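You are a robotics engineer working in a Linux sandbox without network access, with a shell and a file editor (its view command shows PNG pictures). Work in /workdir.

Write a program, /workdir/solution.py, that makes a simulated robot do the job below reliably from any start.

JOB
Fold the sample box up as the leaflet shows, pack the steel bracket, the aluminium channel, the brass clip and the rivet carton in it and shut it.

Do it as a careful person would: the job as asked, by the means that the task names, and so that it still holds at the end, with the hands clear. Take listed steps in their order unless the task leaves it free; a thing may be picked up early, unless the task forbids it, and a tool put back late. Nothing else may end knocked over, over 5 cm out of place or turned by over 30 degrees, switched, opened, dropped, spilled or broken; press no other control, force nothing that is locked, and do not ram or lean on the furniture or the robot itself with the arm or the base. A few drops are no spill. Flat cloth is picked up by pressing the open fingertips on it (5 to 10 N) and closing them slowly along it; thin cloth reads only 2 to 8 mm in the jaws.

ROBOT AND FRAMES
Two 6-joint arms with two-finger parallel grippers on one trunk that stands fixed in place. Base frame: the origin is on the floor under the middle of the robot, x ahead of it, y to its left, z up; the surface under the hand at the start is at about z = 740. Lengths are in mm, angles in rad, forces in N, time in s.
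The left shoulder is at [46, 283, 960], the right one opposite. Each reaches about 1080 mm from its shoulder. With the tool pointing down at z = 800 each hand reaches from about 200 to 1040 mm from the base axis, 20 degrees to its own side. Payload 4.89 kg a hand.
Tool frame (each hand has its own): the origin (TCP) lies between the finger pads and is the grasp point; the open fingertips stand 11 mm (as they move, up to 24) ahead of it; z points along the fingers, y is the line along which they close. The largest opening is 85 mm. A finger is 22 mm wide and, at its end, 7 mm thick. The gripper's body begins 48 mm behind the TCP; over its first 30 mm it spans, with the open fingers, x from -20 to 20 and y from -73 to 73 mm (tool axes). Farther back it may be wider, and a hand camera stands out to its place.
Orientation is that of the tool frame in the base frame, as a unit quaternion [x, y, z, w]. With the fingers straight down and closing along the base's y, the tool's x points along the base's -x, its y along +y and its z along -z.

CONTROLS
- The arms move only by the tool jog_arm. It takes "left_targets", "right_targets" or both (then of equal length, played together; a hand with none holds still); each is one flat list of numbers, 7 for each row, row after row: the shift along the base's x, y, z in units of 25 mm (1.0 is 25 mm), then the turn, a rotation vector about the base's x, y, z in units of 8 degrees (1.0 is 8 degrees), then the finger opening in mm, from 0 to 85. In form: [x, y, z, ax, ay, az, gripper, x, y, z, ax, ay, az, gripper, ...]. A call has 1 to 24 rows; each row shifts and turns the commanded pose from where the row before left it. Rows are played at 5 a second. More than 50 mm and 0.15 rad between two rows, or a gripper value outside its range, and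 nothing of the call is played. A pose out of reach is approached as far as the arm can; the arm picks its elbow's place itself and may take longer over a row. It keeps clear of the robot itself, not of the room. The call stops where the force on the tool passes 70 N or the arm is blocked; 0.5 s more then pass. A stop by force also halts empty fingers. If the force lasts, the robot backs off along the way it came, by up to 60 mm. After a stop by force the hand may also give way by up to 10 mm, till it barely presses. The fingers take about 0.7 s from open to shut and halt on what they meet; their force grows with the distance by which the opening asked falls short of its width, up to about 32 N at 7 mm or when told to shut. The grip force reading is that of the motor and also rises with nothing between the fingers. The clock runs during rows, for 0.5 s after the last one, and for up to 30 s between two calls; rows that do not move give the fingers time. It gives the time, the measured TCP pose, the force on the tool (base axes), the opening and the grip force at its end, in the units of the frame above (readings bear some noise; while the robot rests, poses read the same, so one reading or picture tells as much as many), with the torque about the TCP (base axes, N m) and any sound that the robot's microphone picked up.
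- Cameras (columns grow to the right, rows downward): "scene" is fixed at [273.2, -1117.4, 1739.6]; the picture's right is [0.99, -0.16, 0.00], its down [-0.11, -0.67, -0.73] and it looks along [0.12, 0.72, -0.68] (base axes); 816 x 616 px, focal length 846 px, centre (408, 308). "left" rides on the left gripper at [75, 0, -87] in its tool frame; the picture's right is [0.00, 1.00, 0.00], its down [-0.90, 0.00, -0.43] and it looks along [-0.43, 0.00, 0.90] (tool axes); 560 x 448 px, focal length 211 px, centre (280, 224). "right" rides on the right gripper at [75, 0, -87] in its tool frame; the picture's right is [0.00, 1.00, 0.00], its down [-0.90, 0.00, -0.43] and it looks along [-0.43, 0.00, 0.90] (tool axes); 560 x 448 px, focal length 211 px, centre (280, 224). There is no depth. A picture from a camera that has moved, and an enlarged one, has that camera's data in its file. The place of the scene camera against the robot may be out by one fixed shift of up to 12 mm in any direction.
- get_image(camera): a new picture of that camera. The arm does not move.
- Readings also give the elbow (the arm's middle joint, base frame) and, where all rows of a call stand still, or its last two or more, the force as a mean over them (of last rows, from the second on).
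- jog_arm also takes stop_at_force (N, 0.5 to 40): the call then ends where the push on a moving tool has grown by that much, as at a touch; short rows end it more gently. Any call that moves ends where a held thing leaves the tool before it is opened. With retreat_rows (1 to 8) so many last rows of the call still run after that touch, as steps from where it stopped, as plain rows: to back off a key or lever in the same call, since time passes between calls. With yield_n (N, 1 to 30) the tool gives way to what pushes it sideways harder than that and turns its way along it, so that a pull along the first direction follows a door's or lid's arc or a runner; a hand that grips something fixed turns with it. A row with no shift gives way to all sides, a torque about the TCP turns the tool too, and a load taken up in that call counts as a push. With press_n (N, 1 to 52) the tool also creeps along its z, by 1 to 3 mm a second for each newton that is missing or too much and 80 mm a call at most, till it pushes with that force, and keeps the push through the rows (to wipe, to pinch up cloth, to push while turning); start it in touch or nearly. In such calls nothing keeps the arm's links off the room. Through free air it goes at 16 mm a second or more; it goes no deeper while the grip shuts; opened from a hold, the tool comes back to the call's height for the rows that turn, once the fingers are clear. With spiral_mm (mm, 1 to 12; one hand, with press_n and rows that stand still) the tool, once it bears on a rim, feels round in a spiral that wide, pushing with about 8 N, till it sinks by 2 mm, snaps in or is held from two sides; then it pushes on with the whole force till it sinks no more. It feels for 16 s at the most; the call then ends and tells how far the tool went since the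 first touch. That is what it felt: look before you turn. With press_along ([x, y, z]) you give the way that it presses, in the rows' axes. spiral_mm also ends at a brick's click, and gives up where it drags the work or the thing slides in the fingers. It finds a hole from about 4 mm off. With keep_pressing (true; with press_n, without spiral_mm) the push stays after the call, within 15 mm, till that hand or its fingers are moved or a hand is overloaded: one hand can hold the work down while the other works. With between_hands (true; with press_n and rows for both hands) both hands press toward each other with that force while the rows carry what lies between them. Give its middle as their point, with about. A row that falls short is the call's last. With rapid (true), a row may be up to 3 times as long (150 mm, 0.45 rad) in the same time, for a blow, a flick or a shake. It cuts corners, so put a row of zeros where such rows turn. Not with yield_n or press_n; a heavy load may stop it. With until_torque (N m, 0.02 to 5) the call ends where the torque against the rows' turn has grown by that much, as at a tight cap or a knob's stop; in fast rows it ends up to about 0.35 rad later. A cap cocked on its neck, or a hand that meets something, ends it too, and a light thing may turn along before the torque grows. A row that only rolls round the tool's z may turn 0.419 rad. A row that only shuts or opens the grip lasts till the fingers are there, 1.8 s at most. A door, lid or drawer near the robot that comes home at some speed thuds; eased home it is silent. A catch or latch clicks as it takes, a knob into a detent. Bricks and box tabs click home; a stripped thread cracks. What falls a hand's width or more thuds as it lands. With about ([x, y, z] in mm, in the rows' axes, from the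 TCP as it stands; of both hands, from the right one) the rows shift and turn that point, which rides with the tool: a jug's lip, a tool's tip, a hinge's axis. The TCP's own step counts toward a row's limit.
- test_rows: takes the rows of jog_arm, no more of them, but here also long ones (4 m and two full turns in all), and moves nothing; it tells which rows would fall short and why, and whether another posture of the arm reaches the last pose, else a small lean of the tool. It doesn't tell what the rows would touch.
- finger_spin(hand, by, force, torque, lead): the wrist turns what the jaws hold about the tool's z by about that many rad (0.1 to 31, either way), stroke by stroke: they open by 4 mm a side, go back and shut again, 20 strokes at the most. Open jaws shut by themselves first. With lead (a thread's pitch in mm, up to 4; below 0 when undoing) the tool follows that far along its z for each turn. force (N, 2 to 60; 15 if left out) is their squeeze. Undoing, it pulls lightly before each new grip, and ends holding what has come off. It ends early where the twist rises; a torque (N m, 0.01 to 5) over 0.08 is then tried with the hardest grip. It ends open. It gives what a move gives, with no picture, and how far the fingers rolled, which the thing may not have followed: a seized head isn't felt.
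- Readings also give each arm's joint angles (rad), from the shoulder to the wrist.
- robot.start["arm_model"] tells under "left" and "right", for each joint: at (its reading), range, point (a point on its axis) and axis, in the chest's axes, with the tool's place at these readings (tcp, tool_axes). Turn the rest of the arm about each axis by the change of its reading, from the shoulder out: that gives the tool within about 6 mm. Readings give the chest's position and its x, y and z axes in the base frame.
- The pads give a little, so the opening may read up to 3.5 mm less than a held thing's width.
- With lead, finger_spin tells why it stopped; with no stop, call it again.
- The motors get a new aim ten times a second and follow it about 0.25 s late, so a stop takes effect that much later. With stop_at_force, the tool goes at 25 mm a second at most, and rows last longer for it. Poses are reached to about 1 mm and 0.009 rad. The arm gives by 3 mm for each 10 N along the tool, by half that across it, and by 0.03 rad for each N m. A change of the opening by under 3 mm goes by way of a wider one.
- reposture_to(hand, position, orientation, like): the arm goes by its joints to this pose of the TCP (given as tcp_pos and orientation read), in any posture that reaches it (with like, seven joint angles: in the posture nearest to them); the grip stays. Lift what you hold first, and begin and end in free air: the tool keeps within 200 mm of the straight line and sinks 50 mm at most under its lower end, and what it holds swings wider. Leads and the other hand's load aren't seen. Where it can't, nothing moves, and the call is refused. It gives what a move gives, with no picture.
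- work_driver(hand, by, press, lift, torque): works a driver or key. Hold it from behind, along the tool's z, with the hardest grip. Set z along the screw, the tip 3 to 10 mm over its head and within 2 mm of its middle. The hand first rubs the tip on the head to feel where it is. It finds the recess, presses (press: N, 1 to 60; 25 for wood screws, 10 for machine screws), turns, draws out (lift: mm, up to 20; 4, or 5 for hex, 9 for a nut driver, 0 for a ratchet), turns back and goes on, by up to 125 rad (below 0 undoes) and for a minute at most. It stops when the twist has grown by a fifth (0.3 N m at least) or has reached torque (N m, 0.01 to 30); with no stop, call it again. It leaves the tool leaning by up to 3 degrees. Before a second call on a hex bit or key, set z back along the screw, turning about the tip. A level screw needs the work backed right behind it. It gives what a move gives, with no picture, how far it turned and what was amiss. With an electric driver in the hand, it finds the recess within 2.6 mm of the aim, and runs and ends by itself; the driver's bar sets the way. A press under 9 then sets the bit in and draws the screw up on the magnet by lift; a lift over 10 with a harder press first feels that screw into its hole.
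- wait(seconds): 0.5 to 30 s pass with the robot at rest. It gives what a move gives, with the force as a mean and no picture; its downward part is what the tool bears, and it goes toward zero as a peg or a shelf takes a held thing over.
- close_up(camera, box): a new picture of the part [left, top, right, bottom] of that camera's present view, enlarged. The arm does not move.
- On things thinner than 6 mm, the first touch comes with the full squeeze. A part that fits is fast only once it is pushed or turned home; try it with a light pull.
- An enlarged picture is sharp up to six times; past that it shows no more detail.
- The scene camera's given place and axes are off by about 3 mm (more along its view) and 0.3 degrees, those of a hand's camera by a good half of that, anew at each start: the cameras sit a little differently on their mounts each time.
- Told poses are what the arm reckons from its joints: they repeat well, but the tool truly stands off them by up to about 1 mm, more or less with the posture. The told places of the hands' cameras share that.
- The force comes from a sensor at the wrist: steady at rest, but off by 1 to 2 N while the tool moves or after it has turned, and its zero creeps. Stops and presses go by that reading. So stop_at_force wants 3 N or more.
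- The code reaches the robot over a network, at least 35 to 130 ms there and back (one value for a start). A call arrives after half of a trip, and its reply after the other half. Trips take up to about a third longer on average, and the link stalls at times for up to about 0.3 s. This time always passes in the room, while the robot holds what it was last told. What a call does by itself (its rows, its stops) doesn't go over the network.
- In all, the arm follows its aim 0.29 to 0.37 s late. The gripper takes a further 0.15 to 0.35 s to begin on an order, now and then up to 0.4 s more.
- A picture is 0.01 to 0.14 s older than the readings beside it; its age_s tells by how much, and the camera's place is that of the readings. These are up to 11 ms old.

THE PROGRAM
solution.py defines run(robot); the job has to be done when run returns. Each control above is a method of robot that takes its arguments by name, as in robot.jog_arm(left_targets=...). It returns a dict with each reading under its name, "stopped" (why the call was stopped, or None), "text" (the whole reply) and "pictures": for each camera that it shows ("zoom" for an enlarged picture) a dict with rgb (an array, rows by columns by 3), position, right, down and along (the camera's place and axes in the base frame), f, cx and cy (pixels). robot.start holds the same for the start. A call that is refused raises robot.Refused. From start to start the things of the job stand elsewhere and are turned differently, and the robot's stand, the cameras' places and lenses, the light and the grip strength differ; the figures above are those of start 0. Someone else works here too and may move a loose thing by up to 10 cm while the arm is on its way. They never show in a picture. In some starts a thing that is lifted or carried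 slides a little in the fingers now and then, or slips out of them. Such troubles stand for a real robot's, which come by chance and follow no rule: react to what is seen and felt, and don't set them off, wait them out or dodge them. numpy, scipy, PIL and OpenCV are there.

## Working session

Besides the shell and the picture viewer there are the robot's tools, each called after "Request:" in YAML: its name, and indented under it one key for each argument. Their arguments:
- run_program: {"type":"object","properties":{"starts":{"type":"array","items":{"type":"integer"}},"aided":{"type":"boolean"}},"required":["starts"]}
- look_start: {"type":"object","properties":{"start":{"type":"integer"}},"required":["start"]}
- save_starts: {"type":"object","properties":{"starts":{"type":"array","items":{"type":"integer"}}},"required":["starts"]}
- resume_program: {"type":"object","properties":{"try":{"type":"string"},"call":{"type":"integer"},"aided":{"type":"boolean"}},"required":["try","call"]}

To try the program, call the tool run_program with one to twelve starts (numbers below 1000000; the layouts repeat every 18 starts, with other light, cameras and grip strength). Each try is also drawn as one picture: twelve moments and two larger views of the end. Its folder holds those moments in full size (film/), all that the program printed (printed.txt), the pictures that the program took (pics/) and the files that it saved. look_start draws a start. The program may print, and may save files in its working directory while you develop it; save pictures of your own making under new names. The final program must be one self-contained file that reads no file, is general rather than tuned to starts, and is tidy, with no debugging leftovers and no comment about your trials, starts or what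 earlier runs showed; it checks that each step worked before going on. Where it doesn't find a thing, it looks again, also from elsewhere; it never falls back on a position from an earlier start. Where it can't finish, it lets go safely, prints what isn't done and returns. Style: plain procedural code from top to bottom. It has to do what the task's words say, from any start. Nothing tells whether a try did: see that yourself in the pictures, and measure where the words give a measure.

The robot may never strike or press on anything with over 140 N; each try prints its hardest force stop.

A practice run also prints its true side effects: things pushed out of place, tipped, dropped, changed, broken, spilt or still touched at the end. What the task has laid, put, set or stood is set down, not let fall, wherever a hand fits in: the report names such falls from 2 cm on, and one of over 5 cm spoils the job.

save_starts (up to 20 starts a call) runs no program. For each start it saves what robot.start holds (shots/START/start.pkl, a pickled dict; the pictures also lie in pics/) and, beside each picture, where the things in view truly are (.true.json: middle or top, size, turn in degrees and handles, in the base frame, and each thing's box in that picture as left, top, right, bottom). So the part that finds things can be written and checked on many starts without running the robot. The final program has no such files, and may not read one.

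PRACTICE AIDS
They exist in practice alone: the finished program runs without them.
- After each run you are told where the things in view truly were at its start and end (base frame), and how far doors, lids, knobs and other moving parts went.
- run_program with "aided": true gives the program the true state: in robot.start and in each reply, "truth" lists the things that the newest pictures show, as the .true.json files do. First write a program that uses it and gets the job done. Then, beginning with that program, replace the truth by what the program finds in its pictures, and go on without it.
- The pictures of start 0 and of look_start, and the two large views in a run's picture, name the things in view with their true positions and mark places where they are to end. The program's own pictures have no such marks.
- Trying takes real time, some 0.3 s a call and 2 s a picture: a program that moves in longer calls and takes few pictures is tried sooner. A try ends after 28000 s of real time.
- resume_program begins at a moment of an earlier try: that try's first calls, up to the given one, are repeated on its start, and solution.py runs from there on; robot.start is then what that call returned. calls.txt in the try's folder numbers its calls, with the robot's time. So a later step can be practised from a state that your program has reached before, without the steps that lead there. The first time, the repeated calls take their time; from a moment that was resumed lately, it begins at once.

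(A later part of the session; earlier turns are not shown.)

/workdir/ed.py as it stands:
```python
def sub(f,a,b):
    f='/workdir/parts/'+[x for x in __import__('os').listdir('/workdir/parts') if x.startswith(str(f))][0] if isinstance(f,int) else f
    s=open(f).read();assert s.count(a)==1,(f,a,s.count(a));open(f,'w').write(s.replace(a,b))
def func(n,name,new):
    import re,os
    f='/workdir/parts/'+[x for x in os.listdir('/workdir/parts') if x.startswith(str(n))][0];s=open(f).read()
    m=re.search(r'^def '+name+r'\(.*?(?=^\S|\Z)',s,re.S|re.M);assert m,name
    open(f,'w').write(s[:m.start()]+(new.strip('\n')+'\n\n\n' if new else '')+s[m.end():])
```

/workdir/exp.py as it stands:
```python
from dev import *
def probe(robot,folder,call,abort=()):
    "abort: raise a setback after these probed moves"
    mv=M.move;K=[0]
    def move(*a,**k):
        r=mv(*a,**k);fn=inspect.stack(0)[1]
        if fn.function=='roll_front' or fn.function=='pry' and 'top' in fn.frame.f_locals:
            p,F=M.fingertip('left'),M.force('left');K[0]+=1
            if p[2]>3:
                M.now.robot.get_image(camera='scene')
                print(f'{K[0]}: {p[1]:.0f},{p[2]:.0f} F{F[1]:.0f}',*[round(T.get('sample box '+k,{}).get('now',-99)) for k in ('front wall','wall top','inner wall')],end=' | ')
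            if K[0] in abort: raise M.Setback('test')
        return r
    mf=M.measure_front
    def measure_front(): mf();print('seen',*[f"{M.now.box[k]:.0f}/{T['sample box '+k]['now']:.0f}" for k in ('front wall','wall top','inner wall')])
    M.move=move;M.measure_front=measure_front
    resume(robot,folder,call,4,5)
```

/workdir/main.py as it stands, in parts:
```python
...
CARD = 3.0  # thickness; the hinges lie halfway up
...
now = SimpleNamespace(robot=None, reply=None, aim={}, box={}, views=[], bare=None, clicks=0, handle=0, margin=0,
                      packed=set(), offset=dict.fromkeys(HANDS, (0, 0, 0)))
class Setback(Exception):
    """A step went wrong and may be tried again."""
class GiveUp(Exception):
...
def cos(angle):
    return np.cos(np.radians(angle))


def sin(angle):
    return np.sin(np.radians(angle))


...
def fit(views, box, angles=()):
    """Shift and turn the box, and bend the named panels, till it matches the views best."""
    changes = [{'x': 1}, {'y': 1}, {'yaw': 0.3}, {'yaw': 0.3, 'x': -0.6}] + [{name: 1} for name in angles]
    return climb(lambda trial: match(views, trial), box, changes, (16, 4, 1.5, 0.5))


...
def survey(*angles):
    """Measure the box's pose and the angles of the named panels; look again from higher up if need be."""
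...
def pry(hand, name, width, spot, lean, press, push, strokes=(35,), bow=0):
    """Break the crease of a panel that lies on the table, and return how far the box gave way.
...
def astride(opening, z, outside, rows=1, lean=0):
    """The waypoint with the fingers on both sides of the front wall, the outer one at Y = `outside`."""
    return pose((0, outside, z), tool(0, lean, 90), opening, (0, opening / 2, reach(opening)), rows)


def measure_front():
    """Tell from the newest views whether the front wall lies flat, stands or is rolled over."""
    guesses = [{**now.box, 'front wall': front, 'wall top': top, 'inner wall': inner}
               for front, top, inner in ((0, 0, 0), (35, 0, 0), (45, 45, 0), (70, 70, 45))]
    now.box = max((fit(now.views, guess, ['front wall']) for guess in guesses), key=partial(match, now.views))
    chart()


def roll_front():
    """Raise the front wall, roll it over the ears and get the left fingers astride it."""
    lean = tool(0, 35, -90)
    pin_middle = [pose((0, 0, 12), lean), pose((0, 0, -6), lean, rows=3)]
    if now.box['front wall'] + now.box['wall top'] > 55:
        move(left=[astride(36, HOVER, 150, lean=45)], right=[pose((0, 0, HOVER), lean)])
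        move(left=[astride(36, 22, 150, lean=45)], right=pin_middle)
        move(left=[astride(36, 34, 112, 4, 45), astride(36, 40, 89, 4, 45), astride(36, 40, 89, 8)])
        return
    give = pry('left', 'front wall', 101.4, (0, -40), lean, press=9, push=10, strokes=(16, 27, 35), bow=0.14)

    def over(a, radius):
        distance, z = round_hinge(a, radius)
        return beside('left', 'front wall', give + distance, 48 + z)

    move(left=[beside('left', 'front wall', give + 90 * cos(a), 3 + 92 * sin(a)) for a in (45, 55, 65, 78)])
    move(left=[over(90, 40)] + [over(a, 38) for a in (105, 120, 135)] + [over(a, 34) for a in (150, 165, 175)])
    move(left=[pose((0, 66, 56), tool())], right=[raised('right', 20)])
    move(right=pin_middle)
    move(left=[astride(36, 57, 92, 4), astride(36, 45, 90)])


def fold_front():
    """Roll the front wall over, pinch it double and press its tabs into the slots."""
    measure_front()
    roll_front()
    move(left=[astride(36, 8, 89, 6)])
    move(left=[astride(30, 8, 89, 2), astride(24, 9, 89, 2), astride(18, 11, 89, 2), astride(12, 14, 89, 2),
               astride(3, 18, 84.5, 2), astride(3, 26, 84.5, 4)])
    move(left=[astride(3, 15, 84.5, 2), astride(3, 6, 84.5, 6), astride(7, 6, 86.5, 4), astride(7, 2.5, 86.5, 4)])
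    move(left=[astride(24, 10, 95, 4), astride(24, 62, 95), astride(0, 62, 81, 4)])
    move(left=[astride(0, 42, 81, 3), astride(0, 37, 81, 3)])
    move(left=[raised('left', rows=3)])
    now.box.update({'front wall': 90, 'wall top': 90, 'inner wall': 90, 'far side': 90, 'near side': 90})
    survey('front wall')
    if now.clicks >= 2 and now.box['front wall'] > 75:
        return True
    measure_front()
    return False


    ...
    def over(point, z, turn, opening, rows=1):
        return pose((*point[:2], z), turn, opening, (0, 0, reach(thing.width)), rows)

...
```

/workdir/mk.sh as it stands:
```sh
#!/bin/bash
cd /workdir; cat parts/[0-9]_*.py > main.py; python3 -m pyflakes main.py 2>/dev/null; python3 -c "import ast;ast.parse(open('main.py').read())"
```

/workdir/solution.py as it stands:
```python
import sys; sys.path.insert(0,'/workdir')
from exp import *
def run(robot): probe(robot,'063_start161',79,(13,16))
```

Request:
resume_program:
  try: "063_start161"
  call: 79
  aided: true

```text
start 161: the program ran to its end; ended at 342 s after 110 calls; force stops 3, the hardest at 82 N; side effects: none; picture: runs/070_start161/film.png
truly, at the start (base frame, mm): sample box middle [482.0, -190.0, 741.0], turned -179.0 degrees; steel bracket middle [505.0, 73.0, 749.0], turned -89.0 degrees; sample box inside top [482.0, -192.0, 743.0], turned -179.0 degrees; aluminium channel middle [327.0, 33.0, 749.0], turned 9.0 degrees; brass clip middle [500.0, 164.0, 749.0], turned -98.0 degrees; rivet carton middle [412.0, 135.0, 749.0], turned 113.0 degrees; sample box left back ear middle [589.0, -299.0, 741.0], turned to 0.0 degrees (shut 90.0, open 0.0); sample box left lid wing middle [581.0, -408.0, 741.0], turned to 0.0 degrees (shut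 90.0, open 0.0); sample box left side middle [588.0, -189.0, 741.0], turned to 0.0 degrees (shut 90.0, open 0.0); sample box back wall middle [483.0, -301.0, 741.0], turned to -0.0 degrees (shut 90.0, open 0.0); sample box lid middle [485.0, -406.0, 741.0], turned to 0.0 degrees (shut 90.0, open 0.0); sample box left front ear middle [586.0, -76.0, 741.0], turned to -0.0 degrees (shut 90.0, open 0.0); sample box inner wall middle [480.0, -25.0, 741.0], turned to 0.0 degrees (shut 90.0, open 0.0); box leaflet middle [837.0, -92.0, 873.0], turned -89.0 degrees; sample box wall top middle [480.0, -52.0, 741.0], turned to -0.0 degrees (shut 90.0, open 0.0); sample box lid flap middle [486.0, -507.0, 741.0], turned to 0.0 degrees (shut 90.0, open 0.0)
truly, at the end (base frame, mm): sample box middle [497.0, -415.0, 741.0], turned -178.0 degrees; steel bracket middle [505.0, 73.0, 749.0], turned -89.0 degrees; sample box inside top [497.0, -417.0, 743.0], turned -178.0 degrees; aluminium channel middle [327.0, 33.0, 749.0], turned 9.0 degrees; brass clip middle [500.0, 164.0, 749.0], turned -98.0 degrees; rivet carton middle [412.0, 135.0, 749.0], turned 113.0 degrees; sample box inner wall middle [493.0, -288.0, 807.0], turned to 1.5 degrees (shut 90.0, open 0.0); sample box wall top middle [493.0, -296.0, 782.0], turned to 21.3 degrees (shut 90.0, open 0.0); sample box left front ear middle [546.0, -332.0, 765.0], turned to 93.9 degrees (shut 90.0, open 0.0); sample box front wall middle [494.0, -313.0, 760.0], turned to 49.9 degrees (shut 90.0, open 0.0); sample box right front ear middle [443.0, -335.0, 765.0], turned to 92.2 degrees (shut 90.0, open 0.0); sample box lid middle [503.0, -631.0, 741.0], turned to -0.0 degrees (shut 90.0, open 0.0); sample box left lid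 wing middle [599.0, -631.0, 742.0], turned to 0.0 degrees (shut 90.0, open 0.0); sample box left side middle [578.0, -413.0, 766.0], turned to 91.9 degrees (shut 90.0, open 0.0); sample box left back ear middle [597.0, -517.0, 766.0], turned to -37.3 degrees (shut 90.0, open 0.0); sample box lid flap middle [507.0, -732.0, 742.0], turned to 0.0 degrees (shut 90.0, open 0.0)
truly, parts that move: sample box left back ear turns from 90 (shut) to 0 (open) degrees: 0 at the start, -37.4 to 0 on the way, -37.3 at the end; sample box left lid wing turns from 90 (shut) to 0 (open) degrees: 0 at the start, 0 to 0 on the way, 0 at the end; sample box left side turns from 90 (shut) to 0 (open) degrees: 0 at the start, 0 to 91.9 on the way, 91.9 at the end; sample box back wall turns from 90 (shut) to 0 (open) degrees: -0 at the start, -0.2 to 5.5 on the way, -0 at the end; sample box lid turns from 90 (shut) to 0 (open) degrees: 0 at the start, -0.1 to 0 on the way, -0 at the end; sample box left front ear turns from 90 (shut) to 0 (open) degrees: -0 at the start, -0 to 113.9 on the way, 93.9 at the end; sample box inner wall turns from 90 (shut) to 0 (open) degrees: 0 at the start, -17.4 to 13.7 on the way, 1.5 at the end; sample box wall top turns from 90 (shut) to 0 (open) degrees: -0 at the start, -0 to 71.2 on the way, 21.3 at the end
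seen 2/0 0/-0 0/-0
3: 190,30 F10 6 12 11 | 4: 198,9 F-0 1 1 1 | 7: 179,48 F6 17 15 14 | 8: 198,14 F-1 4 2 1 | 11: 169,61 F2 33 11 8 | 12: 115,94 F2 71 10 8 | 13: 61,56 F-1 90 71 12 | Setback while trying to fold and lock the front wall: test
seen 40/46 45/34 0/1
14: 136,123 F0 46 34 1 | 15: 136,35 F0 32 30 0 | 16: 72,40 F2 87 18 -1 | Setback while trying to fold and lock the front wall: test
seen 60/47 0/22 0/0
17: 136,122 F0 47 22 0 | 18: 136,34 F0 36 22 0 | 19: 72,39 F1 86 18 -1 | Setback while trying to fold and lock the front wall: stopped in row 3 (right hand): the force on the tool passed its limit at 82 N (the readings are from after the stop); the commanded pose is now the measured one
seen 35/49 45/23 0/2
20: 136,121 F1 49 23 2 | 21: 137,33 F1 39 18 0 | 22: 72,38 F2 89 22 1 | Setback while trying to fold and lock the front wall: stopped in row 3 (right hand): the force on the tool passed its limit at 81 N (the readings are from after the stop); the commanded pose is now the measured one
seen 34/48 45/23 0/2
23: 137,120 F0 48 23 2 | 24: 137,32 F1 39 18 0 | 25: 72,37 F3 89 14 -1 | Setback while trying to fold and lock the front wall: stopped in row 3 (right hand): the force on the tool passed its limit at 81 N (the readings are from after the stop); the commanded pose is now the measured one
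Stopped: could not fold and lock the front wall. Not done: fold and lock the front wall
```

```bash
cd /workdir && for r in 066_start161 068_start161 069_start161 063_start155 055_start50 055_start53 055_start39 055_start46 055_start52; do echo $r $(grep -E "^[0-9]+ t[0-9]+ fold_front" runs/$r/log.txt | awk '{print $NF}' | head -22| tr '\n' ' '); done
```

```text
066_start161 g36.5 g9.5 g0.0 g9.5 g0.0 g0.0 g0.0
068_start161 g36.5 g9.1 g0.0 g9.5 g0.0 g0.0 g0.0
069_start161 g36.1 g3.0 g6.5 g0.0 g0.0 g0.0 g36.1 g3.4 g7.2 g0.0 g0.0 g0.0 g36.1 g4.2 g7.6 g0.0 g0.0 g0.0
063_start155 g35.9 g4.0 g8.0 g0.0 g0.0 g0.0 g36.3 g2.3 g7.1 g0.0 g0.0 g0.0
055_start50 g36.5 g9.2 g9.5 g0.0 g0.0 g0.0
055_start53 g35.8 g1.9 g6.1 g0.0 g0.0 g0.0 g35.8 g3.5 g7.0 g0.0 g0.0 g0.0 g36.5 g2.6 g7.0 g0.0 g0.0 g0.0 g35.8 g2.6 g6.4 g0.0
055_start39 g36.5 g9.7 g9.2 g0.0 g0.0 g0.0
055_start46 g36.4 g9.2 g9.6 g0.0 g0.0 g0.0
055_start52 g36.3 g20.7 g0.0 g9.2 g0.0 g0.0 g0.0
```

```bash
cd /workdir && for r in runs/04[2-8]* runs/05[56]*; do [ -f $r/log.txt ] && echo -n "$(grep -E "^[0-9]+ t[0-9]+ fold_front" $r/log.txt | awk '{print $NF}' | grep -A1 -E 'g3[56]' | grep -v -E 'g3[56]|--' | head -1) "; done; python3 - <<'EOF'
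from ed import *
func(5,'measure_front','''def measure_front():
    """Tell from the newest views whether the front wall lies flat, stands or is half rolled over."""
    guesses = [{**now.box, 'front wall': front, 'wall top': top} for front, top in ((0, 0), (35, 0), (45, 45))]
    now.box = max((fit(now.views, guess, ['front wall']) for guess in guesses), key=partial(match, now.views))
''')
sub(5,"if now.box['front wall'] + now.box['wall top'] > 55:","if now.box['inner wall']:  # it has been pinched double before")
sub(5,"""    give = pry('left', 'front wall'""","""    measure_front()
    lever = 75 if now.box['front wall'] > 25 else 91
    give = pry('left', 'front wall'""")
sub(5,"give + 90 * cos(a), 3 + 92 * sin(a))","give + lever * cos(a), 3 + lever * sin(a))")
sub(5,"[over(90, 40)] + [over(a, 38) for a in (105, 120, 135)]","[over(a, lever - 53) for a in (90, 105, 120, 135)]")
sub(5,"""    measure_front()
    roll_front()
""","""    roll_front()
""")
sub(5,"""astride(3, 26, 84.5, 4)])
""","""astride(3, 26, 84.5, 4)])
    if now.reply['left_opening'] < 2 * CARD:
        raise Setback('the front wall is not between the fingers')
""")
sub(5,"""    survey('front wall')
    if now.clicks >= 2 and now.box['front wall'] > 75:
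        return True
    measure_front()
    return False
""","""    survey('front wall')
    return now.clicks >= 2 and now.box['front wall'] > 75
""")
EOF
./mk.sh; sed -n '/^def measure_front/,/^def on_flap/p' main.py
```

```text
        g9.6  g9.1 g9.1 g22.4 g9.6 g9.2 g9.6 g9.2 g9.7 g9.6 g9.3 g9.7 g9.6 g9.1 g9.2 g9.2 g9.7 g20.7 g1.9 g9.6 g9.6 def measure_front():
    """Tell from the newest views whether the front wall lies flat, stands or is half rolled over."""
    guesses = [{**now.box, 'front wall': front, 'wall top': top} for front, top in ((0, 0), (35, 0), (45, 45))]
    now.box = max((fit(now.views, guess, ['front wall']) for guess in guesses), key=partial(match, now.views))


def roll_front():
    """Raise the front wall, roll it over the ears and get the left fingers astride it."""
    lean = tool(0, 35, -90)
    pin_middle = [pose((0, 0, 12), lean), pose((0, 0, -6), lean, rows=3)]
    if now.box['inner wall']:  # it has been pinched double before
        move(left=[astride(36, HOVER, 150, lean=45)], right=[pose((0, 0, HOVER), lean)])
        move(left=[astride(36, 22, 150, lean=45)], right=pin_middle)
        move(left=[astride(36, 34, 112, 4, 45), astride(36, 40, 89, 4, 45), astride(36, 40, 89, 8)])
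        return
    measure_front()
    lever = 75 if now.box['front wall'] > 25 else 91
    give = pry('left', 'front wall', 101.4, (0, -40), lean, press=9, push=10, strokes=(16, 27, 35), bow=0.14)

    def over(a, radius):
        distance, z = round_hinge(a, radius)
        return beside('left', 'front wall', give + distance, 48 + z)

    move(left=[beside('left', 'front wall', give + lever * cos(a), 3 + lever * sin(a)) for a in (45, 55, 65, 78)])
    move(left=[over(a, lever - 53) for a in (90, 105, 120, 135)] + [over(a, 34) for a in (150, 165, 175)])
    move(left=[pose((0, 66, 56), tool())], right=[raised('right', 20)])
    move(right=pin_middle)
    move(left=[astride(36, 57, 92, 4), astride(36, 45, 90)])


def fold_front():
    """Roll the front wall over, pinch it double and press its tabs into the slots."""
    roll_front()
    move(left=[astride(36, 8, 89, 6)])
    move(left=[astride(30, 8, 89, 2), astride(24, 9, 89, 2), astride(18, 11, 89, 2), astride(12, 14, 89, 2),
               astride(3, 18, 84.5, 2), astride(3, 26, 84.5, 4)])
    if now.reply['left_opening'] < 2 * CARD:
        raise Setback('the front wall is not between the fingers')
    move(left=[astride(3, 15, 84.5, 2), astride(3, 6, 84.5, 6), astride(7, 6, 86.5, 4), astride(7, 2.5, 86.5, 4)])
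    move(left=[astride(24, 10, 95, 4), astride(24, 62, 95), astride(0, 62, 81, 4)])
    move(left=[astride(0, 42, 81, 3), astride(0, 37, 81, 3)])
    move(left=[raised('left', rows=3)])
    now.box.update({'front wall': 90, 'wall top': 90, 'inner wall': 90, 'far side': 90, 'near side': 90})
    survey('front wall')
    return now.clicks >= 2 and now.box['front wall'] > 75


def on_flap(angle, opening=0, away=0, rows=1):
```

Request:
resume_program:
  try: "063_start161"
  call: 79
  aided: true

```text
start 161: the program ran to its end; ended at 289 s after 92 calls; force stops 0; side effects: none; picture: runs/071_start161/film.png
truly, at the start (base frame, mm): sample box middle [482.0, -190.0, 741.0], turned -179.0 degrees; steel bracket middle [505.0, 73.0, 749.0], turned -89.0 degrees; sample box inside top [482.0, -192.0, 743.0], turned -179.0 degrees; aluminium channel middle [327.0, 33.0, 749.0], turned 9.0 degrees; brass clip middle [500.0, 164.0, 749.0], turned -98.0 degrees; rivet carton middle [412.0, 135.0, 749.0], turned 113.0 degrees; sample box left back ear middle [589.0, -299.0, 741.0], turned to 0.0 degrees (shut 90.0, open 0.0); sample box left lid wing middle [581.0, -408.0, 741.0], turned to 0.0 degrees (shut 90.0, open 0.0); sample box left side middle [588.0, -189.0, 741.0], turned to 0.0 degrees (shut 90.0, open 0.0); sample box back wall middle [483.0, -301.0, 741.0], turned to -0.0 degrees (shut 90.0, open 0.0); sample box lid middle [485.0, -406.0, 741.0], turned to 0.0 degrees (shut 90.0, open 0.0); sample box left front ear middle [586.0, -76.0, 741.0], turned to -0.0 degrees (shut 90.0, open 0.0); sample box inner wall middle [480.0, -25.0, 741.0], turned to 0.0 degrees (shut 90.0, open 0.0); box leaflet middle [837.0, -92.0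, 873.0], turned -89.0 degrees; sample box wall top middle [480.0, -52.0, 741.0], turned to -0.0 degrees (shut 90.0, open 0.0); sample box lid flap middle [486.0, -507.0, 741.0], turned to 0.0 degrees (shut 90.0, open 0.0)
truly, at the end (base frame, mm): sample box middle [488.0, -280.0, 741.0], turned -178.0 degrees; steel bracket middle [505.0, 73.0, 749.0], turned -89.0 degrees; sample box inside top [488.0, -281.0, 743.0], turned -178.0 degrees; aluminium channel middle [327.0, 33.0, 749.0], turned 9.0 degrees; brass clip middle [500.0, 164.0, 749.0], turned -98.0 degrees; rivet carton middle [412.0, 135.0, 749.0], turned 113.0 degrees; sample box wall top middle [485.0, -196.0, 789.0], turned to 93.0 degrees (shut 90.0, open 0.0); sample box front wall middle [485.0, -193.0, 766.0], turned to 89.4 degrees (shut 90.0, open 0.0); sample box inner wall middle [485.0, -200.0, 765.0], turned to 86.1 degrees (shut 90.0, open 0.0); sample box right front ear middle [433.0, -198.0, 765.0], turned to 89.6 degrees (shut 90.0, open 0.0); sample box lid middle [496.0, -496.0, 742.0], turned to -0.0 degrees (shut 90.0, open 0.0); sample box left lid wing middle [591.0, -495.0, 742.0], turned to 0.0 degrees (shut 90.0, open 0.0); sample box left side middle [569.0, -277.0, 766.0], turned to 90.4 degrees (shut 90.0, open 0.0); sample box left back ear middle [589.0, -381.0, 766.0], turned to -36.8 degrees (shut 90.0, open 0.0); sample box lid flap middle [500.0, -597.0, 742.0], turned to 0.0 degrees (shut 90.0, open 0.0); sample box back wall middle [492.0, -390.0, 742.0], turned to 0.0 degrees (shut 90.0, open 0.0)
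truly, parts that move: sample box left back ear turns from 90 (shut) to 0 (open) degrees: 0 at the start, -36.9 to 0 on the way, -36.8 at the end; sample box left lid wing turns from 90 (shut) to 0 (open) degrees: 0 at the start, 0 to 0 on the way, 0 at the end; sample box left side turns from 90 (shut) to 0 (open) degrees: 0 at the start, 0 to 90.5 on the way, 90.4 at the end; sample box back wall turns from 90 (shut) to 0 (open) degrees: -0 at the start, -0 to 1.6 on the way, 0 at the end; sample box lid turns from 90 (shut) to 0 (open) degrees: 0 at the start, -0.1 to 0 on the way, -0 at the end; sample box left front ear turns from 90 (shut) to 0 (open) degrees: -0 at the start, -0 to 94 on the way, 89.6 at the end; sample box inner wall turns from 90 (shut) to 0 (open) degrees: 0 at the start, 0 to 110.5 on the way, 86.1 at the end; sample box wall top turns from 90 (shut) to 0 (open) degrees: -0 at the start, -0 to 97.6 on the way, 93 at the end
seen 2/0 0/-0 0/-0
3: 189,30 F11 5 14 13 | 4: 198,9 F-0 1 1 1 | 7: 179,48 F6 15 19 14 | 8: 198,14 F-1 2 6 1 | 11: 169,60 F2 30 16 9 | 12: 114,93 F1 69 13 7 | 13: 61,56 F-0 91 70 12 | Setback while trying to fold and lock the front wall: test
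seen 40/46 45/33 0/1
14: 113,76 F0 65 34 1 | 15: 63,55 F2 91 74 9 | 16: 66,58 F-0 87 72 8 | Setback while trying to fold and lock the front wall: test
seen 47/50 45/40 0/2
17: 112,76 F1 63 41 1 | 18: 63,55 F2 91 75 9 | 19: 65,56 F-1 86 76 8 | 20: 66,57 F-0 86 75 8 | 21: 72,45 F-1 88 92 10 | The box is folded, packed and shut.
```

```bash
cd /workdir && cp main.py solution.py; awk 'length>120' main.py
```

```text
(no output)
```

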